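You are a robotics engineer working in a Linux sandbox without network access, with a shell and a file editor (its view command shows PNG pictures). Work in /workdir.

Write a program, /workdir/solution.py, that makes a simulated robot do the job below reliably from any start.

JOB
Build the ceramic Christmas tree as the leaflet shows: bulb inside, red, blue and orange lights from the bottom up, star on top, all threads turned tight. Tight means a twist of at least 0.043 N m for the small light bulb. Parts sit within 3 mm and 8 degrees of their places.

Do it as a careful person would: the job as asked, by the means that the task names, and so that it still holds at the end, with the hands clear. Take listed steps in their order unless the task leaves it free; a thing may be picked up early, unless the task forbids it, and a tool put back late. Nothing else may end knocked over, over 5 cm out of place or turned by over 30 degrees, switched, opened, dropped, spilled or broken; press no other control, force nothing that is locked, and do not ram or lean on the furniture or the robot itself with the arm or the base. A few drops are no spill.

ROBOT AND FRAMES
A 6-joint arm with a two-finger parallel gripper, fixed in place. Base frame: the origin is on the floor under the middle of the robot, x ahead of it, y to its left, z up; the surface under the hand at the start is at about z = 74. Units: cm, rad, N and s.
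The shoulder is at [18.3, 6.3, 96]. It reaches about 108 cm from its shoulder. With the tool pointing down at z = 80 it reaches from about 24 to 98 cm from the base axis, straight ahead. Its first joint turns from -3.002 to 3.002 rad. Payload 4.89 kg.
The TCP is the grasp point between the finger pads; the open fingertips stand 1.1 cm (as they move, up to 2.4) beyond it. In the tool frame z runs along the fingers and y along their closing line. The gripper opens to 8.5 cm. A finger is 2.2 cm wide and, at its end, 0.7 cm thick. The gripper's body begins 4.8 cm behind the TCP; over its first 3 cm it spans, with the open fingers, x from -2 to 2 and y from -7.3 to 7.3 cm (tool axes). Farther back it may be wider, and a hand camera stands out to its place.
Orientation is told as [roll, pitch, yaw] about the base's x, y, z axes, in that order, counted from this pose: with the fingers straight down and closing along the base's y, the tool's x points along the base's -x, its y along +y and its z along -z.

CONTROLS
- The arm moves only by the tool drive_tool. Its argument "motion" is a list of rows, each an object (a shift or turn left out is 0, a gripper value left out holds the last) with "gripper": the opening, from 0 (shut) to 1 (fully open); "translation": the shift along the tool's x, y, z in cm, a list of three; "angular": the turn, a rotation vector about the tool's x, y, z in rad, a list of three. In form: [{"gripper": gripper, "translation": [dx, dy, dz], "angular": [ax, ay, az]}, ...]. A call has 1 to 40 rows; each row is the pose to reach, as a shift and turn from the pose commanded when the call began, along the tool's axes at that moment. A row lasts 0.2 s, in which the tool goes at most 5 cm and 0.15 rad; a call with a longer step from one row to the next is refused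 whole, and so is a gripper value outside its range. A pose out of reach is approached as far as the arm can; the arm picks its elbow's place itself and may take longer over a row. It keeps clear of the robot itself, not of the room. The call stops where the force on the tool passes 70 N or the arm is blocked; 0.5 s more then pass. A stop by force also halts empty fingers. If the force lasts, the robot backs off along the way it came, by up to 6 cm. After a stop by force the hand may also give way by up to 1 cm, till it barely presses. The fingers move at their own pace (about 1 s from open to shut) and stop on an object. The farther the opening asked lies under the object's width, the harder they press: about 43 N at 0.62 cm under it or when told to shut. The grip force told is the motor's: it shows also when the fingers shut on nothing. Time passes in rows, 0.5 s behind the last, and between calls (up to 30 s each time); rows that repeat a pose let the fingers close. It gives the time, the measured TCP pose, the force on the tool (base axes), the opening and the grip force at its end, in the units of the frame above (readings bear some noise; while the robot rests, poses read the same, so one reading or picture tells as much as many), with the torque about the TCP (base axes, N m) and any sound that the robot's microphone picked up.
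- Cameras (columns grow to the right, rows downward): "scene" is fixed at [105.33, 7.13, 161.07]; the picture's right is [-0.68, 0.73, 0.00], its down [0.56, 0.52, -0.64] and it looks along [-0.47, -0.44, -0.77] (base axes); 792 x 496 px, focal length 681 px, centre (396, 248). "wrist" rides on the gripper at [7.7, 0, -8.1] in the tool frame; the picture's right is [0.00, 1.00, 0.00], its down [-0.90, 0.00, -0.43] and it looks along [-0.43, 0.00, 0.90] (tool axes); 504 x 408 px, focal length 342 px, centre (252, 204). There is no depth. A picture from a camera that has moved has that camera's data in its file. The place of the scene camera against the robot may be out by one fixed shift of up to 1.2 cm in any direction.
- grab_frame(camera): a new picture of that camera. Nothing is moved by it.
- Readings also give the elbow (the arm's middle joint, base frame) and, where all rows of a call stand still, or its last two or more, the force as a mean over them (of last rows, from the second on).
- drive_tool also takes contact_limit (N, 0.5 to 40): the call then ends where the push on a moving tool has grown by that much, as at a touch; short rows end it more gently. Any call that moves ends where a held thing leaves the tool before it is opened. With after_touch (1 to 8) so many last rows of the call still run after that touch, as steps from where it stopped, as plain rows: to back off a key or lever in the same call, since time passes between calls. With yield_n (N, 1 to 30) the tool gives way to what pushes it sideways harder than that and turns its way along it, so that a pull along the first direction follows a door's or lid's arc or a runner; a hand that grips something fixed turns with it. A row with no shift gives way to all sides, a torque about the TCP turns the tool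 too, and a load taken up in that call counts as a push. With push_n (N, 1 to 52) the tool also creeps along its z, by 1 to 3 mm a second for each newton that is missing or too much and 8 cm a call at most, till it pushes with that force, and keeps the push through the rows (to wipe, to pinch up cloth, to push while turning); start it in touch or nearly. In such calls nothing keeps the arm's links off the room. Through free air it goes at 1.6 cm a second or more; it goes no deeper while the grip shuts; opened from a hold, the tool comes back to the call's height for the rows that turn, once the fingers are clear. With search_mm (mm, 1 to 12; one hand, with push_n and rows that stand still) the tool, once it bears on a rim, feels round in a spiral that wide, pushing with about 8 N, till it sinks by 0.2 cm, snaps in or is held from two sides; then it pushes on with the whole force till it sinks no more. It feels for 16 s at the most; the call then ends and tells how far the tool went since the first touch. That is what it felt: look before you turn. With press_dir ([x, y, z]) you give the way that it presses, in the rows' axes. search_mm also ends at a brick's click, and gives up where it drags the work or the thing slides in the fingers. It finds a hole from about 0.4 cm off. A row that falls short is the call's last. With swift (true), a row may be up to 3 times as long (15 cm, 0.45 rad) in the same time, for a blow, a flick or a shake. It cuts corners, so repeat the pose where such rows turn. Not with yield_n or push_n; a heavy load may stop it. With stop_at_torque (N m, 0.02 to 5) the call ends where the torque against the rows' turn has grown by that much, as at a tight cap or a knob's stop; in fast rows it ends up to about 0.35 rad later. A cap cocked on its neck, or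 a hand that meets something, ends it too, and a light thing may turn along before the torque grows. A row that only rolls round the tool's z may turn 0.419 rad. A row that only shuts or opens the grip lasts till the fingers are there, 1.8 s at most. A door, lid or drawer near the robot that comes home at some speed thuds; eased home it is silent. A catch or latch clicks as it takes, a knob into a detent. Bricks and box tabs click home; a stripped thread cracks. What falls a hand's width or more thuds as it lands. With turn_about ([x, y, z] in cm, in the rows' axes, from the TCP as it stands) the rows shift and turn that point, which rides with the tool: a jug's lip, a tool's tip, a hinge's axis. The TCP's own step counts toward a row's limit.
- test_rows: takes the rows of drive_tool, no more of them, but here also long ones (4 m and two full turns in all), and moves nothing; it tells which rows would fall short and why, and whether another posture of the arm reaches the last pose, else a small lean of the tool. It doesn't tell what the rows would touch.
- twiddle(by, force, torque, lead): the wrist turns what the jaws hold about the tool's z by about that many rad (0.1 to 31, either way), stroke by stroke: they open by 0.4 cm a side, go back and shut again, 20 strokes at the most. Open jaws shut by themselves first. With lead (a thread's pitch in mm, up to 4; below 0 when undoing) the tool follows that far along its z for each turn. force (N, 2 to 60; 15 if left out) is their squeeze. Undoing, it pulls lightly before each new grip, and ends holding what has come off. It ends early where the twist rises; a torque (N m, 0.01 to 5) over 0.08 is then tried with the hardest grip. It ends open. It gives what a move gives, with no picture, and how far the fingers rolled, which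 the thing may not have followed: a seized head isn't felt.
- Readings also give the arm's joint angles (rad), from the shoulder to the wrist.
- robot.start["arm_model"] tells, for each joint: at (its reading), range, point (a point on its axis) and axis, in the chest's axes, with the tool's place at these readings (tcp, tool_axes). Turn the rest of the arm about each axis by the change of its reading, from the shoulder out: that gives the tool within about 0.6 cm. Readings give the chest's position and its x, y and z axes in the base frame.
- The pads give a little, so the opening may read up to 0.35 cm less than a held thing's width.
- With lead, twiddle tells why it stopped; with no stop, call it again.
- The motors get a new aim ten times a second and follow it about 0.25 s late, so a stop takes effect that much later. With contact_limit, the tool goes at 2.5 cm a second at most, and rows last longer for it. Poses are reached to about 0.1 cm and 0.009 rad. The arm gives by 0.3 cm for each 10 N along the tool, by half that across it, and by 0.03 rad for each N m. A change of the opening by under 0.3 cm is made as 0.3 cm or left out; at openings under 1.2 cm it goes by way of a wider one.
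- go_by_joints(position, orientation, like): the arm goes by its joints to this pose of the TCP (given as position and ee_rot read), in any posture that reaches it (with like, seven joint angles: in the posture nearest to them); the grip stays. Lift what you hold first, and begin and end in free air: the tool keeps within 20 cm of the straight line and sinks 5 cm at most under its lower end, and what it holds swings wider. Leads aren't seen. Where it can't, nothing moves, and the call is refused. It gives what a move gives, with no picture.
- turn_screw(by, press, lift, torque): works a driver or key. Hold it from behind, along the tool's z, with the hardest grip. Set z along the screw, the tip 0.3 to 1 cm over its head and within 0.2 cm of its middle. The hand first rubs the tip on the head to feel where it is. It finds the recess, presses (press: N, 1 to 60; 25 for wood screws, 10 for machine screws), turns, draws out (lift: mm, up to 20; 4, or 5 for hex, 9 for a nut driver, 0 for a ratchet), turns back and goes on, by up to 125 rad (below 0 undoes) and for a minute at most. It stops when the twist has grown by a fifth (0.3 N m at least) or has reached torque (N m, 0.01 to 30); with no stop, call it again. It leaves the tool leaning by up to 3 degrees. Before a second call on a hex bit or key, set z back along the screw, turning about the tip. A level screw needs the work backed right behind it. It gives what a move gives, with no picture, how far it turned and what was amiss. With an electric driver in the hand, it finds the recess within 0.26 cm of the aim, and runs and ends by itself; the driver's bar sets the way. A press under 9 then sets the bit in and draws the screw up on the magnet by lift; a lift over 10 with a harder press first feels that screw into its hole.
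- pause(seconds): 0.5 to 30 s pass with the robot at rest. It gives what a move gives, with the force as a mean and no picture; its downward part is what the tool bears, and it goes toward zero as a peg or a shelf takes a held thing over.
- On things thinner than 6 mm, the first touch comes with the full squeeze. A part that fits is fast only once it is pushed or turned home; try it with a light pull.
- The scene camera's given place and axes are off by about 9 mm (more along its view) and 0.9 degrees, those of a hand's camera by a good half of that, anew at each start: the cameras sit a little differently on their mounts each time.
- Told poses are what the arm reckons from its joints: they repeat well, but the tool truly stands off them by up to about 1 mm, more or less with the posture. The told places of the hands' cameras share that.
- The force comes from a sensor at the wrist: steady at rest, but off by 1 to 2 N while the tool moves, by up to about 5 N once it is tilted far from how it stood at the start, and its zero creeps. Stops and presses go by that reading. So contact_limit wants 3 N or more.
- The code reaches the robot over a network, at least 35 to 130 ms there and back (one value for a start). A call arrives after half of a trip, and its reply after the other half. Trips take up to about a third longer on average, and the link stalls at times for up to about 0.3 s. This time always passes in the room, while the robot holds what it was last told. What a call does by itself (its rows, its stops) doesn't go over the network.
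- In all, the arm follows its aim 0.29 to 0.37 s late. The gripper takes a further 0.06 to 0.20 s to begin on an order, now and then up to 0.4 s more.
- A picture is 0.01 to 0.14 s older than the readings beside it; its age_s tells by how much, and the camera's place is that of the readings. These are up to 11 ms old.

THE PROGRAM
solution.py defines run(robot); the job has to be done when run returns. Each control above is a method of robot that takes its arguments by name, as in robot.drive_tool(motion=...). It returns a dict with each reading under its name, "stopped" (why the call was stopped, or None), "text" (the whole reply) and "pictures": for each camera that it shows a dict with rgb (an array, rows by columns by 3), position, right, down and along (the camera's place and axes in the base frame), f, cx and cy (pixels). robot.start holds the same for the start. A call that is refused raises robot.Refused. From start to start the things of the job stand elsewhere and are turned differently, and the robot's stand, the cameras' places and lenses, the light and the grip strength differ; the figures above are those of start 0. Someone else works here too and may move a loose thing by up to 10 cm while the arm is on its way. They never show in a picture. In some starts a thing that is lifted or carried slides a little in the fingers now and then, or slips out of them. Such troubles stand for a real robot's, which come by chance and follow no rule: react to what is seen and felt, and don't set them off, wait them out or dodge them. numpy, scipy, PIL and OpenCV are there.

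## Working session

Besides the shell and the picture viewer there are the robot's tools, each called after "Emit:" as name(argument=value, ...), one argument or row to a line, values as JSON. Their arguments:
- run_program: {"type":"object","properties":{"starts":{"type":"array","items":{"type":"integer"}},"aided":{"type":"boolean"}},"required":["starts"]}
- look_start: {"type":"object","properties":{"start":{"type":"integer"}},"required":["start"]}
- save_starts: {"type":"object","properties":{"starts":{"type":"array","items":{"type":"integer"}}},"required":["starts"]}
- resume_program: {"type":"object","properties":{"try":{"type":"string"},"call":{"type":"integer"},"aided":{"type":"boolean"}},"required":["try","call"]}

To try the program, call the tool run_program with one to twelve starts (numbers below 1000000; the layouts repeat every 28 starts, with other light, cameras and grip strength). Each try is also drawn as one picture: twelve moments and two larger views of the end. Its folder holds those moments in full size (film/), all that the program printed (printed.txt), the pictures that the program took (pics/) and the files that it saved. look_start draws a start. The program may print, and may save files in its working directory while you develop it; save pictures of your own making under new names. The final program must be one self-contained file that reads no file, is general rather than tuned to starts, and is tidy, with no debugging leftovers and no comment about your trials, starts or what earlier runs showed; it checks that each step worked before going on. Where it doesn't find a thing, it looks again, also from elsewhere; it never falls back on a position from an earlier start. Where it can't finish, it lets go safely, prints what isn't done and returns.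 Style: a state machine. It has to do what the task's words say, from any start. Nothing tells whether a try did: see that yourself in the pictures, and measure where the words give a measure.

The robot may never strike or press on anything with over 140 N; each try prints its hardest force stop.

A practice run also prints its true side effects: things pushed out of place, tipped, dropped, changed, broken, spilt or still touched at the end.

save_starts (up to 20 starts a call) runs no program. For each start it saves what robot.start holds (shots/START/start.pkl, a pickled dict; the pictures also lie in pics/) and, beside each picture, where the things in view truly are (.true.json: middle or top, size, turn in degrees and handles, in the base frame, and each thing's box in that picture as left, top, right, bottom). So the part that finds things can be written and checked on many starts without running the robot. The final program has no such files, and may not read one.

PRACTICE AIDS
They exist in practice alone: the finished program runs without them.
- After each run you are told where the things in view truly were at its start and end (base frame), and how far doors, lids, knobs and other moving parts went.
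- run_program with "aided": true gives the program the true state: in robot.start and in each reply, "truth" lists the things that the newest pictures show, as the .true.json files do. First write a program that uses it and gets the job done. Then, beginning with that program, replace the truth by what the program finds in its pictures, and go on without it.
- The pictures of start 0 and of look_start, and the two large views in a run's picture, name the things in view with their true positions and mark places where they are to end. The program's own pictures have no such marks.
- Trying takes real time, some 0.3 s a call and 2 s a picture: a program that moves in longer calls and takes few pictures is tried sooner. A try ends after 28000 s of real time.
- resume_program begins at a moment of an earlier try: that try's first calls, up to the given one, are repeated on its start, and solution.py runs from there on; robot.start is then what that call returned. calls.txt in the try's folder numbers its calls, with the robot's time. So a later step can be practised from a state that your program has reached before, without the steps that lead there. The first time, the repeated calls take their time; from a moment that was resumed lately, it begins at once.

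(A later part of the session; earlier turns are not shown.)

```bash
cd /workdir; cat src/d_arm.py; cat src/e_find.py
```

```text
# ---------------------------------------------------------------------------------------------
# The room that the arm takes
# ---------------------------------------------------------------------------------------------

ARM_BASE = np.array([6.0, 0.0, 96.0])
UPPER_ARM, FOREARM = 42.5, 39.2
WRIST_SIDE, WRIST_BACK, HAND_LENGTH = 13.4, 10.0, 24.22
FULL_OPENING = 8.5
WRIST_CAMERA = Pose([7.7, 0.0, -8.1], np.array([[0.0, -0.902, -0.431], [1.0, 0.0, 0.0],
                                                [0.0, -0.431, 0.902]]))


def fingertip(opening):
    """How far the fingers stand out beyond the TCP."""
    return np.sqrt(5.7 ** 2 - (opening / 2 - 0.6) ** 2) - 3.3


def finger_pieces(opening):
    """Corner points of the convex pieces of both fingers, in the tool frame."""
    inner, tip = opening / 2, fingertip(opening)
    pad = [(inner, tip), (inner + 0.75, tip), (inner + 1.35, tip - 0.7), (inner, tip - 4.0),
           (inner + 1.35, tip - 4.0)]
    links = [(inner + 0.3, tip - 3.7), (inner + 3.5, tip - 4.0), (7.0, -6.0), (0.5, -6.0)]
    return [np.array([[x, side * y, z] for x in (-half, half) for y, z in piece])
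            for side in (-1, 1) for piece, half in ((pad, 1.1), (links, 1.95))]


@functools.lru_cache(maxsize=64)
def hand_balls(opening):
    """Spheres (x, y, z, radius) that cover the hand, in the tool frame."""
    inner, tip = opening / 2, fingertip(opening)
    knuckle, elbow = (inner + 2.6, tip - 4.9), (5.5 + 0.1 * opening, -6.2)
    finger = [((inner + 0.35, tip - 0.33), (inner + 0.35, tip - 3.4), 0.42, (-0.77, 0.0, 0.77)),
              ((inner + 0.85, tip - 1.2), (inner + 0.85, tip - 3.8), 0.6, (-0.58, 0.58)),
              ((inner + 1.2, tip - 4.6), knuckle, 1.15, (-1.1, 1.1)),
              (knuckle, elbow, 1.25, (-1.0, 1.0)),
              ((1.3, -6.0), (inner + 1.2, tip - 4.6), 1.15, (-1.1, 1.1)),
              ((1.2, -6.9), (4.8, -7.6), 2.4, (0.0,))]
    balls = [(x, side * y, z, radius) for start, end, radius, columns in finger
             for y, z in line(start, end, 1.3 * radius) for x in columns for side in (-1, 1)]
    balls += [(0.0, 0.0, z, 4.4) for z in (-11.2, -13.5)]
    balls += [(x, 0.0, z, 2.1) for x in (7.5, 9.0) for z in (-8.7, -10.2)] + [(5.2, 0, -12, 2.0)]
    balls += [(-4.2, y, z, 1.7) for y in (-0.9, 0.9) for z in (-8.9, -11.0)]
    return np.array(balls)


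class Posture:
    """How the arm stands for each of a list of tool poses."""

    LINK_RADIUS = 5.4

    def __init__(self, poses):
        self.p = np.array([pose.p for pose in poses])
        self.R = np.array([pose.R for pose in poses])
        axis = self.R[:, :, 2]
        wrist = self.p - HAND_LENGTH * axis
        distance = np.maximum(apart(wrist, ARM_BASE), WRIST_SIDE + 1.0)
        self.pan = bearing((wrist - ARM_BASE).T) - np.arcsin(WRIST_SIDE / distance)
        ahead = np.c_[np.cos(self.pan), np.sin(self.pan), np.zeros(len(poses))]
        left = np.cross(UP, ahead)
        back = unit(np.cross(left, axis))
        self.roll = np.arctan2(-np.sum(back * self.R[:, :, 1], 1), np.sum(back * self.R[:, :, 0], 1))
        corner = wrist + WRIST_BACK * back
        end = corner - WRIST_SIDE * left
        span = norm(end - ARM_BASE)
        rise = np.arctan2(end[:, 2] - ARM_BASE[2], np.sum((end - ARM_BASE) * ahead, 1)) + np.arccos(
            np.clip((UPPER_ARM ** 2 + span ** 2 - FOREARM ** 2) / (2 * UPPER_ARM * span), -1, 1))
        elbow = ARM_BASE + UPPER_ARM * (np.cos(rise)[:, None] * ahead + np.sin(rise)[:, None] * UP)
        self.links = np.stack([end + (elbow - end) * share for share in (0.15, 0.3, 0.45, 0.6)]
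                              + [corner - left * step for step in (0.0, 4.5, 9.0, 14.0)]
                              + [wrist + back * step for step in (5.0, 11.5)]
                              + [wrist + axis * step for step in (-1.5, 3.0, 7.0)], 1)
        # What is left, roughly in cm, before a joint limit or a singular posture is met.
        self.spare = np.min([UPPER_ARM + FOREARM - 0.6 - span, span - 22.0, distance - 24.0,
                             30.0 * (0.88 - np.abs(np.sum(axis * left, 1))),
                             15.0 * (2.95 - np.abs(self.roll))], 0)


class Fence:
    """The part of the floor plan in which no wall can stand: a union of convex areas."""

    CELL, MARGIN = 0.5, 1.0
    CORNER = ARM_BASE[:2] - 160.0

    def __init__(self, *areas):
        plan = np.zeros((640, 640), np.uint8)
        for points in areas:
            paint_hull(plan, (points - self.CORNER) / self.CELL)
        inside, outside = (cv2.distanceTransform(part, cv2.DIST_L2, 5) for part in (plan, 1 - plan))
        self.depths = (inside - outside) * self.CELL - self.MARGIN

    def depth(self, points):
        cells = np.clip((points[..., :2] - self.CORNER) / self.CELL + 0.5, 0, 639).astype(int)
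        return self.depths[cells[..., 1], cells[..., 0]]


class Obstacles:
    """Points on things, a level below which nothing may go, and a fence that keeps off walls."""

    FAR = 3.0

    def __init__(self, points, floor, fence):
        self.points, self.floor, self.fence = cKDTree(points), floor, fence

    def ball_gaps(self, centres, radii, raised=0.0):
        """The least gap for each row of spheres, up to FAR."""
        radii = np.broadcast_to(radii, centres.shape[1])
        gaps = np.minimum(centres[..., 2] - self.floor - raised, self.fence.depth(centres))
        for group in (radii < 1.5, radii >= 1.5):
            if group.any():
                gaps[:, group] = np.minimum(gaps[:, group], self.points.query(
                    centres[:, group], distance_upper_bound=radii[group].max() + self.FAR)[0])
        return np.minimum((gaps - radii).min(1), self.FAR)

    def gaps(self, poses, opening, load=None, raised=0.0):
        """The room left round arm, hand and load at each pose; -inf where it is out of reach."""
        posture, balls = Posture(poses), hand_balls(round(opening, 1))
        if load is not None:
            balls = np.vstack([balls, np.c_[load.pose @ load.kind.balls[:, :3],
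                                            load.kind.balls[:, 3]]])
        gaps, able = np.full(len(poses), -np.inf), posture.spare > 0
        if able.any():
            centres = posture.p[able, None] + balls[:, :3] @ posture.R[able].transpose(0, 2, 1)
            gaps[able] = np.minimum(self.ball_gaps(centres, balls[:, 3], raised),
                                    self.ball_gaps(posture.links[able], Posture.LINK_RADIUS, raised))
        return gaps

    def in_sight(self, eyes, targets, skip=1.5):
        """Whether each line of sight is free, up to `skip` before its target."""
        eyes, targets = np.broadcast_arrays(np.atleast_2d(eyes), np.atleast_2d(targets))
        steps = np.arange(skip, 30.0, 0.7)[:, None]
        spots = targets[:, None] + unit(eyes - targets)[:, None] * steps
        blocked = np.isfinite(self.points.query(spots, distance_upper_bound=0.55)[0])
        return ~(blocked & (steps[:, 0] < norm(eyes - targets)[:, None])).any(1)


# ---------------------------------------------------------------------------------------------
# Paths. A station is (x, y, z, heading, lean, side lean), the heading unwound as the wrist is.
# ---------------------------------------------------------------------------------------------

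def station(pose):
    posture = Posture([pose])
    heading, pitch, side = Rotation.from_matrix(pose.R @ FINGERS_DOWN).as_euler("ZYX")
    unwound = posture.pan[0] - posture.roll[0]
    return np.r_[pose.p, unwound + wrap(heading - unwound), -pitch, side]


def poses_at(stations):
    turns = Rotation.from_euler("ZYX", stations[:, 3:] * [1.0, -1.0, 1.0]).as_matrix()
    return [Pose(place, turn @ FINGERS_DOWN) for place, turn in zip(stations[:, :3], turns)]


def effort(a, b):
    """About how far the parts of the hand move between stations."""
    return norm((a - b) * [1.0, 1.0, 1.0, 9.0, 20.0, 20.0])


def detour_stations(start, goal, table, keep_lean):
    """Stations over both ends and round the middle of a way."""
    stations = []
    for end in (start, goal):
        inward = np.r_[unit((ARM_BASE - end[:3]) * [1.0, 1.0, 0.0]), 0.0, 0.0, 0.0]
        back = np.r_[-poses_at(end[None])[0].axis, 0.0, 0.0, 0.0]
        stations += [end + back * step for step in (4.0, 10.0)]
        stations += [end + np.eye(6)[2] * rise + inward * rise * slope
                     for rise in (2.5, 5.0, 9.0, 14.0, 20.0, 28.0) for slope in (0.0, 0.5)]
    spread = np.random.default_rng(0)
    for _ in range(110):
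        middle = start + (goal - start) * spread.uniform()
        middle[:2] += spread.normal(0.0, 11.0, 2)
        middle[2] = max(middle[2], table + spread.uniform(8.0, 36.0))
        if not keep_lean:
            middle[3] = start[3] + (goal[3] - start[3]) * spread.uniform()
            middle[4:] *= spread.integers(2)
        stations.append(middle)
    return np.array(stations)


def find_path(start, goal, obstacles, opening, load=None):
    """Stations that lead from one pose to another with room to spare, or None."""
    ends = np.array([station(start), station(goal)])
    keep_lean = load is not None and load.kind in (TREE, FOOT)

    def gaps(stations):
        return obstacles.gaps(poses_at(stations), opening, load, raised)

    def roomy(stations, margin):
        """Near a tight end less room is asked for."""
        away = effort(stations[:, None], ends)
        needed = np.minimum(at_ends + 0.5 * away, 0.85 * np.maximum(at_ends, 0) + 0.1 * away) - 0.1
        return (gaps(stations) >= np.minimum(needed.min(1), margin)) | (away[:, 0] < 1.5)

    bare = Obstacles(ARM_BASE[None], obstacles.floor, obstacles.fence)
    raised = np.clip(bare.gaps([start, goal], opening, load).min() - 0.5, 0.0, 2.5)
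    at_ends = gaps(ends)
    if not np.isfinite(at_ends[1]):
        return None
    at_ends[0] = at_ends[0] if np.isfinite(at_ends[0]) else 0.5
    detours = detour_stations(*ends, obstacles.floor, keep_lean)
    for margin in (2.0, 0.7):
        nodes = np.vstack([ends, detours[roomy(detours, margin)]])
        costs, passed = effort(nodes[:, None], nodes) + 6.0, set()
        for _ in range(300):
            lengths, towards = dijkstra(costs, indices=1, return_predecessors=True)
            if not np.isfinite(lengths[0]):
                break
            way = [0]
            while way[-1] != 1:
                way.append(towards[way[-1]])
            for a, b in zip(way, way[1:]):
                count = int(effort(nodes[a], nodes[b]) / 1.2) + 2
                if (a, b) not in passed and not roomy(np.linspace(nodes[a], nodes[b], count),
                                                      margin).all():
                    costs[a, b] = costs[b, a] = np.inf
                    break
                passed.add((a, b))
            else:
                return nodes[way]
    return None


# ---------------------------------------------------------------------------------------------
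# The arm
# ---------------------------------------------------------------------------------------------

class Arm:
    """Moves the hand, takes pictures and keeps the newest readings."""

    def __init__(self, robot):
        self.robot = robot
        self.camera, self.scene_camera = Camera(), Camera()
        self.load = None        # the Thing in the fingers, its pose in the tool frame
        self.aim = None         # the tool axes last commanded
        self.note(robot.start)

    def note(self, reply):
        turn = Rotation.from_euler("xyz", reply["ee_rot"]).as_matrix()
        self.pose = Pose(reply["position"], turn @ FINGERS_DOWN)
        self.opening = float(np.clip(reply["opening"], 0.0, FULL_OPENING))
        self.force = np.array(reply.get("mean force", reply["contact_force"]), float)
        if self.aim is None or norm(rotation_vector(self.aim.T @ self.pose.R)) > 0.012:
            self.aim = self.pose.R
        return reply

    def follow(self, stations, pace, touch=None):
        """Go straight from station to station, `pace` cm a row. True if ended by a touch."""
        poses = []
        for a, b in zip(stations, stations[1:]):
            count = int(max(norm((b - a)[:3]) / pace,
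                            np.abs(b - a)[3:].sum() / min(0.135, 0.05 * pace))) + 1
            poses += poses_at(np.linspace(a, b, count + 1)[1:])
            poses += poses[-1:]
        poses += poses[-1:]
        origin = Pose(self.pose.p, self.aim)
        options = {} if touch is None else {"contact_limit": touch}
        while poses:
            rows = []
            while poses and len(rows) < 40 and (not rows or norm(np.array(rows[-1]["angular"])) < 2.8):
                last = poses.pop(0)
                step = origin.inverse() @ last
                rows.append({"translation": step.p.tolist(),
                             "angular": rotation_vector(step.R).tolist()})
            origin, self.aim = last, last.R
            stop = self.note(self.robot.drive_tool(motion=rows, **options))["stopped"]
            if stop and touch is not None and "as was asked" in stop:
                return True
            if stop:
                raise Setback("the arm stopped: " + stop)
        return False

    def move(self, goal, pace=1.5, touch=None):
        return self.follow([station(Pose(self.pose.p, self.aim)), station(goal)], pace, touch)

    def shift(self, offset, pace=1.5, touch=None):
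        return self.move(Pose(self.pose.p + offset, self.aim), pace, touch=touch)

    def travel(self, goal, obstacles, opening=None):
        if not self.try_travel(goal, obstacles, opening):
            raise Setback("no free way for the arm")

    def try_travel(self, goal, obstacles, opening=None):
        """Go to a pose by a way that keeps clear of everything; False if there is none."""
        if opening is not None and opening < self.opening - 0.3:
            self.grip(opening)
        path = find_path(self.pose, goal, obstacles, self.opening, self.load)
        if path is None:
            return False
        heavy = self.load is not None and self.load.kind in (TREE, FOOT)
        self.follow(path, 1.8 if heavy else 4.4 if self.load is None else 3.5)
        if opening is not None and opening > self.opening + 0.3:
            self.grip(opening)
        return True

    def grip(self, opening):
        self.note(self.robot.drive_tool(motion=[{"gripper": opening / FULL_OPENING}] * 2))

    def picture(self):
        data = self.robot.grab_frame(camera="wrist")["pictures"]["wrist"]
        return Picture(data, self.camera, [self.pose @ piece for piece in finger_pieces(self.opening)])

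    def scene_picture(self):
        return Picture(self.robot.grab_frame(camera="scene")["pictures"]["scene"], self.scene_camera)


# ---------------------------------------------------------------------------------------------
# Finding the large things
# ---------------------------------------------------------------------------------------------

def frame_points(length, width, z, count):
    """Points round a rectangle, clear of its corners."""
    shares = np.linspace(-0.38, 0.38, count)
    return np.array([[side * length / 2, share * width, z] for side in (-1, 1) for share in shares]
                    + [[share * length, side * width / 2, z] for side in (-1, 1) for share in shares])


# What is to be seen on and round each thing: (points, colour, weight), the weights adding to one.
SIGNS = {
    TREE: [(ring(7.0, 1.0, 8), "green", 0.35), (ring(4.0, 9.0, 8), "green", 0.25),
           (ring(1.5, 15.0, 4), "green", 0.15), (ring(0.5, 19.0, 4), "green", 0.25),
           (ring(3.5, 20.0, 8), "green", -0.25), (ring(11.5, 1.0, 8), "green", -0.3)],
    FOOT: [(ring(4.8, 3.0, 10), "white", 0.35), (ring(6.5, 1.0, 10), "white", 0.2),
           (ring(0.4, 5.0, 4), "dark", 0.2), (ring(9.0, 1.0, 12), "table", 0.25)],
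    BOARD: [(frame_points(16.3, 12.7, 2.0, 4), "wood", 0.45), (ring(3.5, 2.0, 6), "wood", 0.2),
            (frame_points(20.5, 17.0, 2.0, 4), "table", 0.35)],
    BLOCK: [(frame_points(4.6, 4.6, 2.0, 3), "wood", 0.6),
            (frame_points(8.0, 8.0, 2.0, 3), "table", 0.4)],
    LEAFLET: [(np.array([on_leaflet(*place) for place in LEAFLET_TREES]), "green", 0.7),
              (np.array([on_leaflet(*place) for place in LEAFLET_BLANKS]), "paper", 0.3)],
}


class Chart:
    """A plan of the table on which pictures vote for the colour at each place and height."""

    CELL = 0.5

    def __init__(self, pictures, table, corners):
        self.pictures, self.table, self.votes = pictures, table, {}
        low, high = corners.min(0) - 8.0, corners.max(0) + 8.0
        self.cells = np.stack(np.meshgrid(*map(np.arange, low, high, [self.CELL] * 2)), -1)

    def share(self, colour, height):
        """The share of the pictures in which each cell has the colour at this height."""
        key = colour, round(height * 2) / 2
        if key not in self.votes:
            points = np.dstack([self.cells, np.full(self.cells.shape[:2], self.table + key[1])])
            hits, shown = np.zeros((2, *self.cells.shape[:2]), np.float32)
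            for picture in self.pictures:
                pixels = picture.project(points)
                seen = picture.open_at(pixels) & (picture.depth(points) > 3.0)
                shown += seen
                hits += seen & picture.lookup(picture.mask(colour), pixels)
            self.votes[key] = (hits + 0.1) / (shown + 0.4)
        return self.votes[key]

    def outline(self):
        """Corners of the table top, as far as it has been seen; None if it is not in view."""
        top = cv2.morphologyEx((self.share("table", 0.0) > 0.45).astype(np.uint8), cv2.MORPH_OPEN,
                               np.ones((9, 9), np.uint8))
        count, labels, stats, _ = cv2.connectedComponentsWithStats(top)
        if count < 2:
            return None
        cells = self.cells[labels == 1 + np.argmax(stats[1:, 4])].astype(np.float32)
        return cv2.approxPolyDP(cv2.convexHull(cells), 1.0, True)[:, 0].astype(float)

    def search(self, kind, yaws, avoid=()):
        """The pose at which the signs of a thing fit best, and their score (0 to 1)."""
        free = np.ones(self.cells.shape[:2], bool)
        for place, radius in avoid:
            free &= apart(self.cells, place) > radius
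        best = -1.0, None
        for yaw in yaws:
            score = np.zeros(free.shape, np.float32)
            for points, colour, weight in SIGNS[kind]:
                for x, y, z in upright((0.0, 0.0, 0.0), yaw) @ points:
                    shift = np.float32([[1, 0, -x / self.CELL], [0, 1, -y / self.CELL]])
                    score += weight / len(points) * cv2.warpAffine(self.share(colour, z), shift,
                                                                   free.shape[::-1])
            score = cv2.GaussianBlur(score, (0, 0), 1.0) * free
            cell = np.unravel_index(np.argmax(score), score.shape)
            if score[cell] > best[0]:
                best = score[cell], upright((*self.cells[cell], self.table), yaw)
        return best[::-1]


def dot_sightings(pictures, pattern, place, diameter):
    """The dark dots in each picture that are about as large as a hole near this place."""
    sightings = []
    for picture in pictures:
        pixels, sizes = picture.dots()
        sizes = sizes * picture.depth(place) / picture.focal
        fitting = (sizes > 0.5 * diameter) & (sizes < 1.9 * diameter)
        sightings.append((picture, pixels[fitting], np.arange(len(pattern))))
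    return sightings


def calibrate(camera, board, pictures):
    """Fit the camera's mount and the board's pose together to the holes of the board."""
    def unpack(values):
        camera.mount = Pose(values[:3], rotation(values[3:6]))
        return upright(board.p + values[6:9], board.yaw + values[9])

    def errors(values):
        holes = unpack(values) @ BOARD_HOLES
        return np.concatenate([(picture.project(holes[indices]) - pixels).ravel()
                               for picture, indices, pixels in pairs] + [0.3 * values[:6] / slack])

    slack = np.array([0.5, 0.5, 0.5, 0.01, 0.01, 0.01])
    sightings = dot_sightings(pictures, BOARD_HOLES, board.p, 2 * BOARD_HOLE_RADIUS)
    state = np.r_[camera.mount.p, rotation_vector(camera.mount.R), np.zeros(4)]
    for tolerance in (2.0, 0.8, 0.3):
        pairs = pair_up(unpack(state) @ BOARD_HOLES, sightings, tolerance)
        fit = least_squares(errors, state, loss="soft_l1", f_scale=0.5, x_scale="jac")
        state = fit.x
    misses = errors(state)[:-6]
    doubt = 0.2 * np.sqrt(np.diag(np.linalg.pinv(fit.jac.T @ fit.jac))[:3]).max()
    log('calibrated', len(misses), 'median %.2f doubt %.3f' % (np.median(np.abs(misses)), doubt), state[:3], board.p[2] + state[8])
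    return unpack(state), len(misses) >= 90 and np.median(np.abs(misses)) < 0.4 and doubt < 0.04


ON_TABLE = np.array([1.0, 1.0, 0.02, 1e-3, 1e-3, 0.1])      # slack of a thing that stands flat


def measure_flat(thing, pictures, slack=ON_TABLE, reach=7.0):
    """Fit the outline of a thing that stands on the table; returns the pose and its fit."""
    corners = thing.pose @ np.vstack([piece for piece, _ in thing.kind.outline])
    pictures = [picture for picture in pictures
                if picture.depth(corners).min() > 5.0 and picture.shows(corners).any()]
    return fit_shape(thing.kind.outline, thing.pose, pictures, slack, reach)


def measure_board(pose, pictures):
    """The board's pose from its holes, and how many sightings of them there were."""
    sightings = dot_sightings(pictures, BOARD_HOLES, pose.p, 2 * BOARD_HOLE_RADIUS)
    pose, pairs = fit_pattern(BOARD_HOLES, pose, sightings, ON_TABLE, (1.5, 0.5, 0.3))
    return pose, sum(len(indices) for _, indices, _ in pairs)


def tree_sightings(pictures, place):
    """The pattern of the tree's sockets and lights, and where the pictures show such things."""
    sockets = SOCKET_MOUTHS
    sightings = dot_sightings(pictures, sockets, place + 8.0 * UP, 2 * SOCKET_RADIUS)
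    for colour, kind in LIGHTS.items():
        indices = [len(sockets) + k for k, socket in enumerate(SOCKETS) if socket[0] == colour]
        sightings += [(picture, picture.patches(colour)[0], indices) for picture in pictures]
    return np.vstack([sockets, sockets + (kind.spot - kind.stem) * UP]), sightings


def measure_tree(rough, heights, pictures, within=4.5):
    """The upright tree's pose near a place, and how many sockets were seen to agree with it."""
    pattern, sightings = tree_sightings(pictures, rough)
    offsets = np.arange(-within, within + 0.1, 0.5)
    guesses = [upright((rough[0] + x, rough[1] + y, z), yaw) for x in offsets for y in offsets
               for z in heights for yaw in np.arange(0.0, np.pi / 2, 0.07)]
    guess = guesses[np.argmax(match_pattern(pattern, guesses, sightings, 0.7))]
    pose, pairs = fit_pattern(pattern, guess, sightings, np.array([1, 1, 0.3, 0.015, 0.015, 0.2]))
    return pose, sum(len(indices) for _, indices, _ in pairs)


def shows_colour(part, pictures):
    """Whether most of the pictures have the part's colour at its middle."""
    colour = "brass" if part.kind is STAR else part.kind.colour     # edge on, the star is pale
    return colour_share(colour, part.spot + ring(0.2, 0.0, 6), pictures) > 0.4


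def socket_is_empty(foot, pictures):
    """Whether the pictures look into the dark mouth of the foot's socket."""
    return colour_share("dark", foot @ ring(0.55, SOCKET_HEIGHT + 0.3, 12), pictures) > 0.4


def find_hole(picture, hole):
    """Where the picture shows the mouth of a hole."""
    mouth = hole.mouth
    if hole.colour and colour_share(hole.colour, mouth + ring(0.9, -0.3, 12), [picture]) < 0.6:
        raise Setback("the hole is not where it was")
    if hole.radius is None:
        return mouth
    pixels = dot_sightings([picture], [mouth], mouth, 2 * hole.radius)[0][1]
    places = [place for place in picture.on_plane(pixels, mouth[2]) if apart(place, mouth) < 0.7]
    return min(places, key=lambda place: apart(place, mouth), default=mouth)


def grip_frame(kind, pose, hand):
    """Axes at the grip of a held part: level along the pads, across them, and up."""
    sideways = hand.R[:, 1]
    return Pose(pose @ (kind.grip_at * UP), np.c_[unit(np.cross(sideways, UP)), sideways, UP])


def measure_held_tree(taken, hand, picture):
    """The pose of the tree that was `taken` so, from its neck and the sockets in view."""
    def share(colour, radius):
        points = sockets[:, :, None] + ring(radius, 0.0, 8)
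        return picture.lookup(picture.mask(colour), picture.project(points)).mean(2)

    guesses = [taken @ upright(-slide * UP, yaw) for slide in np.arange(-0.2, 2.4, 0.1)
               for yaw in np.arange(-0.75, 0.76, 0.025)]
    sockets = np.array([guess @ SOCKET_MOUTHS for guess in guesses])
    scores = share("dark", 0.25) * share("white", 0.6)
    best = np.argmax(scores.sum(1))
    outline = [(mouth + ring(SOCKET_RADIUS, 0.0, 16), "dark")
               for mouth in SOCKET_MOUTHS[scores[best] > 0.3]]
    if not outline:
        return taken
    pose, share_ = fit_shape(outline + TREE.outline[:1], taken, [picture], (0.08, 0.04, 1.0, 1e-4, 0.01, 0.5),
                     6.0, grip_frame(TREE, taken, hand), guesses[best])
    log('held tree', pose @ (TREE.grip_at * UP) - taken @ (TREE.grip_at * UP), 'tilt %.3f yaw %.2f n %d share %.2f' % (pose.tilt, wrap(pose.yaw - taken.yaw), len(outline), share_))
    return pose


def measure_held(kind, taken, last, hand, picture):
    """The pose of a part that was `taken` so, and may have slid down or swivelled since."""
    if kind is TREE:
        return measure_held_tree(taken, hand, picture)
    frame = grip_frame(kind, taken, hand)
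    spin = 0.25 if kind is STAR else 1e-4
    pose, share = fit_shape(kind.outline, taken, [picture], (1e-4, 0.05, 0.3, 1e-4, 0.15, spin),
                            10.0, frame, last)
    turn = rotation_vector(pose.R @ taken.R.T) @ hand.R[:, 1]
    if abs(turn) < (0.08 if kind in LIGHTS.values() else 0.2):
        pose, share = fit_shape(kind.outline, taken, [picture], (1e-4, 0.05, 0.3, 1e-4, 1e-4, spin),
                                10.0, frame, pose)
    log('held', kind.name, (pose @ (kind.grip_at * UP) - frame.p) @ frame.R, 'turn %.2f spin %.2f share %.2f' % (turn, rotation_vector(pose.R @ taken.R.T)[2], share))
    return pose
```

```bash
cd /workdir/dev; cat s.sh; cat lib.py; cat rec.py; cat tr.py; sed -n 1,400p ../runs/027_start27/log.txt | cut -c1-200 | grep -v STATE.decide | head -150
```

```text
#!/bin/bash
# s.sh RUNPREFIX : brief of logs
for d in /workdir/runs/$1*; do echo "== $(basename $d) $(grep -c insert\  $d/log.txt) inserts, retries: $(grep 'insert ' $d/log.txt | awk '{split($0,a,"sunk "); split(a[2],b,"/"); if (b[1]<0.7) printf "%s %s %s; ",$1,$3,b[1]}')"; grep -E "!!|site|tree on foot|rolled|SLIP" $d/log.txt | cut -c1-${2:-130}; done
"""exec the parts into this namespace"""
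import glob,sys,pickle,json,time
for _f in sorted(glob.glob('/workdir/src/[a-z]_*.py')):
    exec(compile(open(_f).read(),_f,'exec'))
np.set_printoptions(precision=2,suppress=True,linewidth=170)
def tile(ims,cols,out,scale=1):
    ims=[cv2.resize(i,None,fx=scale,fy=scale,interpolation=cv2.INTER_AREA if scale<1 else cv2.INTER_CUBIC) for i in ims]
    h=max(i.shape[0] for i in ims); w=max(i.shape[1] for i in ims)
    o=np.zeros((-(-len(ims)//cols)*h,cols*w,3),np.uint8)
    for k,i in enumerate(ims): o[k//cols*h:k//cols*h+i.shape[0],k%cols*w:k%cols*w+i.shape[1]]=i
    cv2.imwrite(out,o[:,:,::-1])
def unslim(rep):
    rep=dict(rep)
    if rep.get('pictures'): rep['pictures']={k:{**v,'rgb':cv2.imdecode(v['rgb'],1)} for k,v in rep['pictures'].items()}
    return rep
def load(run):
    """returns camera, scene pictures, wrist pictures (with .truth .hand .call), truth of start"""
    log=pickle.load(open(f'/workdir/runs/{run}/log.pkl','rb')); cam,sc=Camera(),Camera(); S,W=[],[]; T={}
    for n,(name,kw,rep) in enumerate(log):
        if 'position' in rep: pose=Pose(rep['position'],Rotation.from_euler('xyz',rep['ee_rot']).as_matrix()@FINGERS_DOWN); op=float(np.clip(rep['opening'],0,8.5))
        for t in rep.get('truth',[]): T[(t['name'],tuple(np.round(t['centre'])))]=t
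        if name=='grab_frame':
            rep=unslim(rep)
            if 'scene' in rep['pictures']: S.append(Picture(rep['pictures']['scene'],sc))
            else:
                P=Picture(rep['pictures']['wrist'],cam,[pose@p for p in finger_pieces(op)]); P.hand=pose; P.call=n; P.truth=rep.get('truth'); W.append(P)
    sc.balance(S[:1]); cam.balance(W[:8])
    return cam,S,W,list(T.values())
def draw(P,things,im=None,col=(255,0,255)):
    im=P.rgb.copy() if im is None else im
    for th in things:
        if th.kind.outline:
            for _,px,_,_ in contour(P,th.kind.outline,th.pose):
                for u in px: cv2.circle(im,tuple(np.round(u).astype(int)),0,col,1)
    return im
VERB=[True]
class End(BaseException): pass
class Replay:
    """feeds recorded replies; raises End at call `until`"""
    class Refused(Exception): pass
    def __init__(s,run,until=10**9):
        s.log=pickle.load(open(f'/workdir/runs/{run}/log.pkl','rb')); s.n=0; s.until=min(until,len(s.log)-1); s.start=unslim(s.log[0][2]); s.warned=False
    def __getattr__(s,name):
        def call(**kw):
            if s.n>=s.until: s.next=(name,kw); raise End
            s.n+=1; nm,k,rep=s.log[s.n]
            if nm!=name: print('DIVERGED',s.n,nm,name); raise End
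            if nm=='drive_tool' and not s.warned and (len(k['motion'])!=len(kw['motion']) or np.abs(np.array(k['motion'][-1].get('translation',0))-kw['motion'][-1].get('translation',0)).max()>0.3):
                print('differs at',s.n); s.warned=True
            return unslim(rep)
        return call
    def truth(s,upto=None):
        T={}
        for n,(name,kw,rep) in enumerate(s.log[:upto or s.n+1]):
            for t in rep.get('truth') or []: T[(t['name'],tuple(np.round(np.array(t['centre'])/2)))]=t
        return list(T.values())
def log(*a):
    if VERB[0]: print('   log:',*a)
def replay(run,until=10**9,verb=False):
    r=Replay(run,until); b=Builder(r); VERB[0]=verb
    try: b.run()
    except End: pass
    VERB[0]=True
    return b,r
def surveyed(run):
    r=Replay(run); b=Builder(r); b.scout.survey(); return b,r
import pickle as _pk, time as _tm, traceback as _tb
class Recorder:
    def __init__(s,robot):
        s.r=robot; s.start=robot.start; s.Refused=robot.Refused; s.log=[('start',{},s.slim(robot.start))]; s.n=0
    def slim(s,rep):
        rep=dict(rep)
        if rep.get('pictures'):
            rep['pictures']={k:{**v,'rgb':cv2.imencode('.png',np.ascontiguousarray(v['rgb']))[1]} for k,v in rep['pictures'].items()}
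        return rep
    def __getattr__(s,name):
        def call(**kw):
            rep=getattr(s.r,name)(**kw); s.n+=1; s.log.append((name,kw,s.slim(rep))); return rep
        return call
    def save(s): _pk.dump(s.log,open('log.pkl','wb'))
_LOG=[]
def log(*a): _LOG.append('[%d] '%REC.n+' '.join(str(x) for x in a))
_print=print
def print(*a): log("!!",*a); _print("[%d]"%REC.n," ".join(map(str,a))[:(900 if a[0]=="EXC" else 90)] if a[0]!="EXC" else "EXC "+a[1][-300:])
_run=run
def run(robot):
    global REC
    np.set_printoptions(precision=2,suppress=True,linewidth=170)
    REC=Recorder(robot); t=_tm.process_time()
    try: _run(REC)
    except Exception: print('EXC',_tb.format_exc())
    finally: REC.save(); open('log.txt','w').write('\n'.join(_LOG)+'\n'); _print('cpu %.0f calls %d'%(_tm.process_time()-t,REC.n))
"""tr.py RUNPREFIX : jumps of true places while not near the TCP; and slides while held"""
from lib import *
for d in sorted(glob.glob(f'/workdir/runs/{sys.argv[1]}*')):
    r=Replay(d.split('/')[-1]); prev=None; out=[]
    for n,(name,kw,rep) in enumerate(r.log):
        if 'position' in rep: pose=Pose(rep['position'],Rotation.from_euler('xyz',rep['ee_rot']).as_matrix()@FINGERS_DOWN); op=rep['opening']; gf=rep['grip_force']
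        T=rep.get('truth')
        if not T: continue
        if prev is None: prev={}
        for nm in {t['name'] for t in T}:
            cur=[np.array(t['centre']) for t in T if t['name']==nm]; old=prev.setdefault(nm,[])
            for t,c in zip([t for t in T if t['name']==nm],cur):
                held=gf>3 and 'holder' not in nm and norm(((pose.inverse()@c)-[0,0,1.8])*[1,3,1])<(13 if nm=='ceramic tree' else 5 if 'foot' in nm else 1.7)
                loc=pose.inverse()@c
                if held:
                    h=prev.get('held')
                    if h is not None and h[0]==nm and norm(loc-h[1])>0.22: out.append(f'[{n}] slide {nm} {(loc-h[1]).round(2)} world {(pose.R@(loc-h[1])).round(2)} tilt {t["tilt"]} op {op}')
                    if h is None or h[0]!=nm or norm(loc-h[1])>0.22: prev['held']=(nm,loc)
                    prev['seen']=n
                elif not any(norm(c-o)<0.6 for o in old):
                    if len(old)>=(4 if 'peg light' in nm and 'holder' not in nm else 1) and n-prev.get('seen',-9)>2 and not ('bulb' in nm and t['tilt']<3): out.append(f'[{n}] new {nm} {c} tilt {t["tilt"]}')
                    old.append(c)
        if gf<3: prev['held']=None
    print('== '+d.split('/')[-1],*out[:12],sep='\n   ')
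[0] STATE survey
[44] calibrated 168 median 0.20 doubt 0.024 [-0.13 -0.46  0.85] 73.97223072135232
[50] site [ 62.25 -53.5   73.97] foot [ 62.51 -56.63  73.97]
[50] STATE make_room
[64] held blue light [ 0.   -0.03  0.02] turn -0.03 spin 0.00 share 0.93
[67] insert blue light lean 0.4 miss [0. 0.] sunk 1.17/1.15 now [0.05 0.02] tilt 0.00 F [-1.  -0.8  1.9]
[70] STATE make_room
[85] held blue light [ 0.   -0.06  0.02] turn -0.04 spin 0.00 share 0.87
[87] insert blue light lean 0.4 miss [0. 0.] sunk 1.12/1.15 now [0.01 0.  ] tilt 0.00 F [-0.4 -0.3  1.2]
[90] STATE move_foot
[103] set_down foot [-0.02  0.06  0.18] tilt 0.00 F [-0.4  0.  -4.4]
[112] STATE insert_bulb
[129] held bulb [-0.   -0.09 -0.18] turn 0.21 spin -0.00 share 0.54
[129] !! insert_bulb: the hand does not get at the place for the bulb
[129] STATE recover
[132] set_down bulb [0.02 0.01 0.03] tilt 1.57 F [-0.5  1.1  0.7]
[134] STATE survey
[172] STATE insert_bulb
[185] held bulb [-0.   -0.04 -0.09] turn 0.17 spin 0.00 share 0.42
[187] insert bulb lean 1.15 miss [0. 0.] sunk 0.82/0.90 now [-0.03 -0.01] tilt 0.00 F [-1.6 -1.   1.6]
[196] STATE tighten_bulb
[203] twiddle 6.004 None [ 0.06 -0.07 -0.21] [-0.05, 0.02, 0.01]
[204] twiddle 6.004 None [ 0.09 -0.   -0.4 ] [-0.12, -0.03, 0.0]
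[205] twiddle 6.004 None [ 0.02 -0.03 -0.52] [-0.14, -0.02, 0.0]
[206] twiddle 0.541 the twist at the wrist rose to the torque asked for [ 0.01  0.01 -0.53] [-0.19, -0.05, -0.02]
[215] STATE place_tree
[230] held tree [ 0.02 -0.02  0.04] tilt 0.005 yaw -0.00 n 4 share 0.80
[233] held tree [ 0.01 -0.04  0.04] tilt 0.003 yaw -0.00 n 4 share 0.78
[236] insert tree lean 0.6 miss [0. 0.] sunk 1.16/1.15 now [ 0.03 -0.11] tilt 0.00 F [-2.   0.6 -2.2]
[248] tree on foot [ 0.   -0.    3.51] tilt 0.003
[248] STATE fit_light
[264] held red light [ 0.    0.   -0.01] turn -0.03 spin -0.00 share 0.61
[266] insert red light lean 0.25 miss [0. 0.] sunk 1.22/1.15 now [ 0.03 -0.04] tilt 0.00 F [-1.2  0.4  0.7]
[269] STATE fit_light
[289] held red light [ 0.   -0.07 -0.  ] turn -0.03 spin -0.00 share 0.60
[293] insert red light lean 0.25 miss [0. 0.] sunk 1.21/1.15 now [ 0.01 -0.06] tilt 0.00 F [-0.3  0.4  1. ]
[296] STATE fit_light
[311] held red light [-0.    0.05  0.13] turn -0.07 spin -0.00 share 0.45
[313] insert red light lean 0.25 miss [0. 0.] sunk 1.06/1.14 now [-0.02 -0.02] tilt 0.00 F [-0.1  0.9  0.6]
[316] STATE fit_light
[331] held red light [0.   0.04 0.14] turn -0.01 spin 0.00 share 0.76
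[334] insert red light lean 0.12 miss [0. 0.] sunk 1.02/1.15 now [ 0.01 -0.01] tilt 0.00 F [-0.1  0.6  0.7]
[337] STATE fit_light
[351] !! fit_light: the arm stopped: stopped in row 7: the held thing left the tool; the commanded pose is now the measured one
[351] STATE recover
[352] STATE survey
[389] STATE fit_light
[403] held blue light [ 0.   -0.08  0.04] turn -0.01 spin -0.00 share 0.64
[406] insert blue light lean 0.25 miss [0. 0.] sunk 1.17/1.15 now [ 0.02 -0.01] tilt 0.00 F [-1.2  0.3  0.4]
[409] STATE fit_light
[425] held blue light [0.   0.   0.05] turn -0.01 spin -0.00 share 0.57
[427] insert blue light lean 0.12 miss [0. 0.] sunk 1.12/1.15 now [0.01 0.02] tilt 0.00 F [-1.5  0.6  0.6]
[430] STATE fit_light
[451] held blue light [ 0.    0.07 -0.02] turn -0.01 spin -0.00 share 0.73
[453] insert blue light lean 0.12 miss [0. 0.] sunk 1.01/1.15 now [0.04 0.01] tilt 0.00 F [-0.9  0.6  0.5]
[456] STATE fit_light
[467] !! fit_light: the fingers did not close on the blue light
[467] STATE recover
[468] STATE survey
[508] STATE fit_light
[524] held blue light [-0.    0.06 -0.09] turn 0.10 spin -0.00 share 0.31
[524] !! fit_light: the hand does not get at the place for the blue light
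[524] STATE recover
[524] !! put_away: the hand does not get at the board
[527] set_down blue light [-0.02 -0.08  0.05] tilt 1.55 F [0.  1.7 0.9]
[529] STATE survey
[565] STATE fit_light
[580] held blue light [ 0.   -0.06 -0.03] turn 0.01 spin 0.00 share 0.66
[582] insert blue light lean 0.85 miss [0. 0.] sunk 0.67/0.52 now [ 0.05 -0.02] tilt 0.00 F [-2.2 -0.6  1.1]
[585] STATE fit_light
[602] held blue light [ 0.   -0.01  0.11] turn -0.02 spin 0.00 share 0.59
[606] insert blue light lean 0.12 miss [0. 0.] sunk 0.08/1.15 now [0. 0.] tilt 0.00 F [-0.2  1.2 -0.1]
[609] held blue light [0.   0.01 0.13] turn -0.02 spin -0.00 share 0.57
[616] insert blue light lean 0.12 miss [0. 0.] sunk 1.00/1.15 now [ 0.05 -0.03] tilt 0.00 F [ 0.5  1.3 -0.2]
[619] STATE fit_light
[635] held orange light [-0.   -0.03  0.06] turn -0.01 spin -0.00 share 0.67
[637] insert orange light lean 0.12 miss [0. 0.] sunk 1.18/1.15 now [0.02 0.02] tilt 0.01 F [-0.9  0.7 -0.1]
[640] STATE fit_light
[656] held orange light [-0.    0.04 -0.04] turn 0.01 spin -0.00 share 0.73
[660] insert orange light lean 0.12 miss [0. 0.] sunk 1.27/1.15 now [0.11 0.06] tilt 0.01 F [ 0.1 -0.5  0.5]
[663] STATE fit_light
[678] held orange light [ 0.   -0.01  0.13] turn -0.03 spin 0.00 share 0.61
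[680] insert orange light lean 0.12 miss [0. 0.] sunk 1.06/1.15 now [0.08 0.02] tilt 0.00 F [-1.   0.6  0.6]
[683] STATE fit_light
[699] held orange light [0.   0.04 0.07] turn -0.01 spin -0.00 share 0.56
[701] insert orange light lean 0.12 miss [0. 0.] sunk 1.12/1.15 now [ 0.05 -0.06] tilt 0.00 F [-0.8  1.   0.5]
[704] STATE fit_star
[727] held star [-0.   -0.03  0.18] turn -0.01 spin -0.02 share 0.48
[730] insert star lean 0.0 miss [0. 0.] sunk 1.48/1.21 now [ 0.01 -0.02] tilt 0.00 F [-1.23  0.64  5.23]
[733] STATE check
[746] star [ 0.02 -0.02  0.06] askew 0.212 tilt 0.011
[756] held star [-0.    0.01  0.07] turn -0.05 spin 0.05 share 0.56
[759] insert star lean 0.0 miss [0. 0.] sunk 1.14/1.25 now [-0.    0.06] tilt 0.01 F [-0.9  0.8  0.2]
[762] STATE check
[775] star [ 0.11 -0.03  0.06] askew 0.013 tilt 0.015
[777] !! The tree is built.
```

```bash
cd /workdir/dev; cat h1.py; cat v.py; cat ../src/b_parts.py | sed -n 1,170p
```

```text
from lib import *
run=sys.argv[1]; lo,hi=int(sys.argv[2]),int(sys.argv[3]); ims=[]
old=Hand.look_at_load
def new(s):
    before=s.part; P=old(s); r=s.arm.robot; k=s.arm.load.kind
    if r.n>=lo:
        mid={'bulb':2.6,'star':3.35,'tree':10.05}.get(k.name,1.9)
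        c=s.part@(mid*UP); T=[t for t in r.log[r.n][2]['truth'] if k.name.split()[0] in t['name'] and 'holder' not in t['name'] and 'foot' not in t['name']]
        t=min(T,key=lambda t:norm(t['centre']-c)) if T else None
        R=s.arm.pose.R
        print(r.n,k.name,'lean',s.hold.lean,'before',(before@(mid*UP)-t['centre'])@R if t else None,'after',(c-t['centre'])@R if t else None,'tilt %.0f %.0f true'%(np.degrees(before.tilt),np.degrees(s.part.tilt)),t and t['tilt'],'h %.2f'%s.part.p[2])
        im=cv2.resize(P.rgb[150:390,172:332],None,fx=2,fy=2,interpolation=cv2.INTER_CUBIC)
        for _,px,_,_ in contour(P,k.outline,s.part):
            for u in px: cv2.circle(im,tuple(np.round((u-[172,150])*2+.5).astype(int)),0,(0,255,0),1)
        cv2.putText(im,str(r.n),(5,20),0,.6,(255,255,0),2); ims.append(im) if (len(sys.argv)<5 or str(r.n) in sys.argv[4:]) else 0
    return P
Hand.look_at_load=new
replay(run,hi); tile(ims[:10],5,'/tmp/a.png',0.9)
"""v.py RUN call [call..] : tile wrist pictures"""
from lib import *
ims=[]
for a in sys.argv[1:]:
    if '_start' in a: r=Replay(a); continue
    if a.startswith('s='): continue
    n=int(a)
    while r.log[n][0]!='grab_frame': n-=1
    im=list(unslim(r.log[n][2])['pictures'].values())[0]['rgb'].copy(); cv2.putText(im,str(n),(5,20),0,.7,(255,255,0),2); ims.append(im)
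s=[float(a[2:]) for a in sys.argv if a.startswith('s=')] or [0.75]
tile(ims,min(len(ims),4 if len(ims)!=6 else 3),'/tmp/a.png',s[0])
# ---------------------------------------------------------------------------------------------
# The parts. Each has its origin at its lower end and its z axis upward, as it is when built in.
# ---------------------------------------------------------------------------------------------

class Kind:
    """What a part looks like, what room it takes and how it is held."""

    def __init__(self, name, surface, outline=(), colour=None, spot=0.0, area=(0.0, 0.0),
                 grip_at=0.0, room=2.0, width=0.0, squeeze=0.0, balls=(), stem=0.0, weight=0.0):
        self.name = name
        self.surface = surface      # points on its surface
        self.outline = outline      # convex pieces as (corner points, colour)
        self.colour = colour        # the colour by which it is found
        self.spot = spot            # height of the middle of that colour
        self.area = area            # least and most of that colour that a camera sees, cm^2
        self.grip_at = grip_at      # height at which the pads take it
        self.room = room            # how far below that the pads may reach
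        self.width = width          # opening when held
        self.squeeze = squeeze      # opening asked for to hold it
        self.balls = np.array(balls, float).reshape(-1, 4)  # spheres that cover it when carried
        self.stem = stem            # length of the end that goes into a hole
        self.weight = weight
        self.firm = max(weight + 1.5, 4.0)      # the push with which it is set down


class Thing:
    """A part at a place."""

    def __init__(self, kind, pose):
        self.kind = kind
        self.pose = pose

    @property
    def spot(self):
        return self.pose @ (self.kind.spot * UP)

    @property
    def grip_point(self):
        return self.pose @ (self.kind.grip_at * UP)

    @property
    def surface(self):
        return self.pose @ self.kind.surface

    @property
    def lies(self):
        return self.pose.tilt > 0.9


def light_kind(colour):
    stem = [(0.2, 0.0), (0.24, 0.1), (0.24, 1.2)]
    head = [(0.52, 1.15), (0.6, 1.6), (0.63, 2.1), (0.58, 2.6), (0.42, 3.15), (0.22, 3.58),
            (0.04, 3.8)]
    return Kind(colour + " light", shell(stem + head, 0.35),
                [(rings(head), colour), (rings(stem), colour)], colour, spot=2.15,
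                area=(0.5, 4.6), grip_at=2.15, room=0.75, width=1.28, squeeze=0.75, stem=1.15,
                balls=[(0, 0, 0.3, 0.3), (0, 0, 0.8, 0.3), (0, 0, 1.8, 0.7), (0, 0, 3.0, 0.7)])


def bulb_kind():
    thread = [(0.23, 0.02), (0.5, 0.3), (0.54, 0.6), (0.54, 1.6)]
    glass = [(0.57, 1.63), (0.94, 2.2), (1.06, 2.65), (1.11, 3.1), (1.11, 3.5), (1.03, 4.0),
             (0.93, 4.38), (0.59, 4.92), (0.1, 5.16)]
    return Kind("bulb", shell(thread + glass, 0.4),
                [(rings(glass), "white"), (rings(thread), "brass")], "white", spot=3.3,
                area=(2.5, 10.0), grip_at=3.15, width=2.2, squeeze=1.85, stem=0.9,
                balls=[(0, 0, 0.6, 0.65), (0, 0, 1.4, 0.7), (0, 0, 2.8, 1.2), (0, 0, 4.0, 1.2)])


def star_kind():
    """The star lies in its own x-z plane."""
    middle = 4.2 * UP
    stalk = [(0.5, 1.2), (0.6, 1.5), (0.6, 2.6), (0.35, 3.3)]
    pin = [(0.22, 0.0), (0.27, 0.1), (0.27, 1.25)]
    hub = [middle + [0.0, 0.55, 0.0], middle - [0.0, 0.55, 0.0]]

    def corner(step, radius):
        return middle + radius * np.array([np.sin(step * np.pi / 5), 0, np.cos(step * np.pi / 5)])

    rays = [np.array([corner(k - 1, 1.05), corner(k, 2.5), corner(k + 1, 1.05)] + hub)
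            for k in range(0, 10, 2)]
    edges = [line(ray[1], other, 0.4) for ray in rays for other in ray]
    return Kind("star", np.vstack(edges + [shell(pin + stalk, 0.4)]),
                [(piece, "yellow") for piece in rays + [rings(stalk), rings(pin)]], "yellow",
                spot=3.7, area=(1.5, 12.0), grip_at=2.35, room=0.7, width=1.2, squeeze=0.6, stem=1.25,
                balls=[(0, 0, 0.35, 0.35), (0, 0, 1.8, 0.7), (0, 0, 4.2, 2.5)])


SEAT_HEIGHT = 3.55      # the foot's shoulder, which the tree stands on
SOCKET_HEIGHT = 5.7     # rim of the bulb's socket
THREAD_LENGTH = 1.6     # how deep the bulb sits when it is screwed home
FOOT_RADIUS = 7.2


def foot_kind():
    body = [(7.1, 0.0), (FOOT_RADIUS, 0.9), (6.0, SEAT_HEIGHT)]
    top = [(3.35, SEAT_HEIGHT), (3.1, 4.7), (2.8, 4.7), (2.8, 3.6)]
    socket = [(1.2, 3.6), (1.2, SOCKET_HEIGHT)]
    return Kind("foot", shell(body + top + socket + [(0.7, SOCKET_HEIGHT)], 0.5),
                [(rings(body), "white"), (rings(socket), "dark")],
                grip_at=5.1, room=0.7, width=2.4, weight=8.5,
                balls=[(*point, 1.4) for radius in (2.0, 4.0, 6.0) for point in ring(radius, 1.4, 18)])


TREE_HEIGHT = 19.9
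TREE_RADIUS = 9.4
TIERS = {"red": (8.27, 3.6, 0.0), "blue": (6.28, 8.64, np.pi / 8),
         "orange": (4.38, 13.24, np.pi / 4)}   # radius, height and bearing of the first socket
SOCKETS = [(colour, radius * level(angle + k * np.pi / 2) + z * UP)
           for colour, (radius, z, angle) in TIERS.items() for k in range(4)]
SOCKET_MOUTHS = np.array([mouth for _, mouth in SOCKETS])
SOCKET_RADIUS = 0.42


def tree_kind():
    """Four cones of eight branches each, every other one turned by half a branch."""
    surface = [shell([(1.3, 16.4), (1.3, TREE_HEIGHT), (0.6, TREE_HEIGHT)], 0.45)]
    for tier, (radius, low, high) in enumerate([(TREE_RADIUS, 0.0, 5.2), (7.35, 4.8, 10.0),
                                                (5.4, 9.5, 14.4), (3.2, 14.0, 16.8)]):
        for z in line([low], [high], 0.4)[:, 0]:
            corners = ring(radius - max(z - low - 0.9, 0.0) / 1.08, z, 16)
            corners[1 - tier % 2::2, :2] *= 0.79
            surface += [line(a, b, 0.45)[1:] for a, b in zip(corners, np.roll(corners, 1, 0))]
    surface += [place + shell([(0.8, -2.5), (0.75, 0.05)], 0.5) for _, place in SOCKETS]
    neck = rings([(1.28, 17.3), (1.28, 19.7), (1.1, TREE_HEIGHT)])
    crown = rings([(2.7, 15.2), (1.35, 17.5)])
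    balls = [(*point, 2.2) for point in ring(7.4, 2.0, 16)]
    balls += [(0, 0, 6.5, 6.5), (0, 0, 11.0, 5.5), (0, 0, 2.0, 2.0)]
    return Kind("tree", np.vstack(surface), [(neck, "green"), (crown, "green")],
                grip_at=18.9, width=2.64, balls=balls, stem=1.15, weight=5.8)


WOOD_HEIGHT = 2.0
BOARD_HOLES = np.array([[x, y, WOOD_HEIGHT] for x in (-6.75, -2.25, 2.25, 6.75)
                        for y in (-5.0, 0.0, 5.0)])
BOARD_HOLE_RADIUS = 0.35
LEAFLET_SLOPE = np.array([0.0, np.cos(1.08), np.sin(1.08)])
LEAFLET_TREES = [(13.1, 4.1), (0.0, 4.0), (-13.2, 12.6), (0.0, 12.6), (13.2, 11.5), (13.2, 21.0)]
LEAFLET_BLANKS = [(x, up) for x in (-18.5, -6.6, 6.6, 19.0) for up in (4.0, 12.6)]


def on_leaflet(across, up):
    return np.array([across, 0.0, 0.0]) + up * LEAFLET_SLOPE


LEAFLET_FACE = np.vstack([line(on_leaflet(x, 0.0), on_leaflet(x, 30.0), 0.75)
                          for x in np.linspace(-21.0, 21.0, 57)])


def leaflet_kind():
    """Its origin is the middle of the lower edge; it leans back along its own y."""
    stand = [line([x, y, 0.0], [x, y, 1.8 * min(y, 14.0)], 2.0)
             for x in (-21.0, 21.0) for y in np.arange(2.0, 20.0, 2.0)]
    corners = np.array([on_leaflet(x, up) for x in (-21.0, 21.0) for up in (0.0, 29.7)])
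    return Kind("leaflet", np.vstack([LEAFLET_FACE] + stand), [(corners, "white")])


LIGHTS = {colour: light_kind(colour) for colour in TIERS}
BULB, STAR, FOOT, TREE = bulb_kind(), star_kind(), foot_kind(), tree_kind()
SMALL_KINDS = [*LIGHTS.values(), BULB, STAR]
BOARD = Kind("board", slab(17.9, 14.3, WOOD_HEIGHT))
BLOCK = Kind("block", slab(6.0, 6.0, WOOD_HEIGHT), [(slab(6.0, 6.0, WOOD_HEIGHT, 6.0), "wood")])
LEAFLET = leaflet_kind()
```

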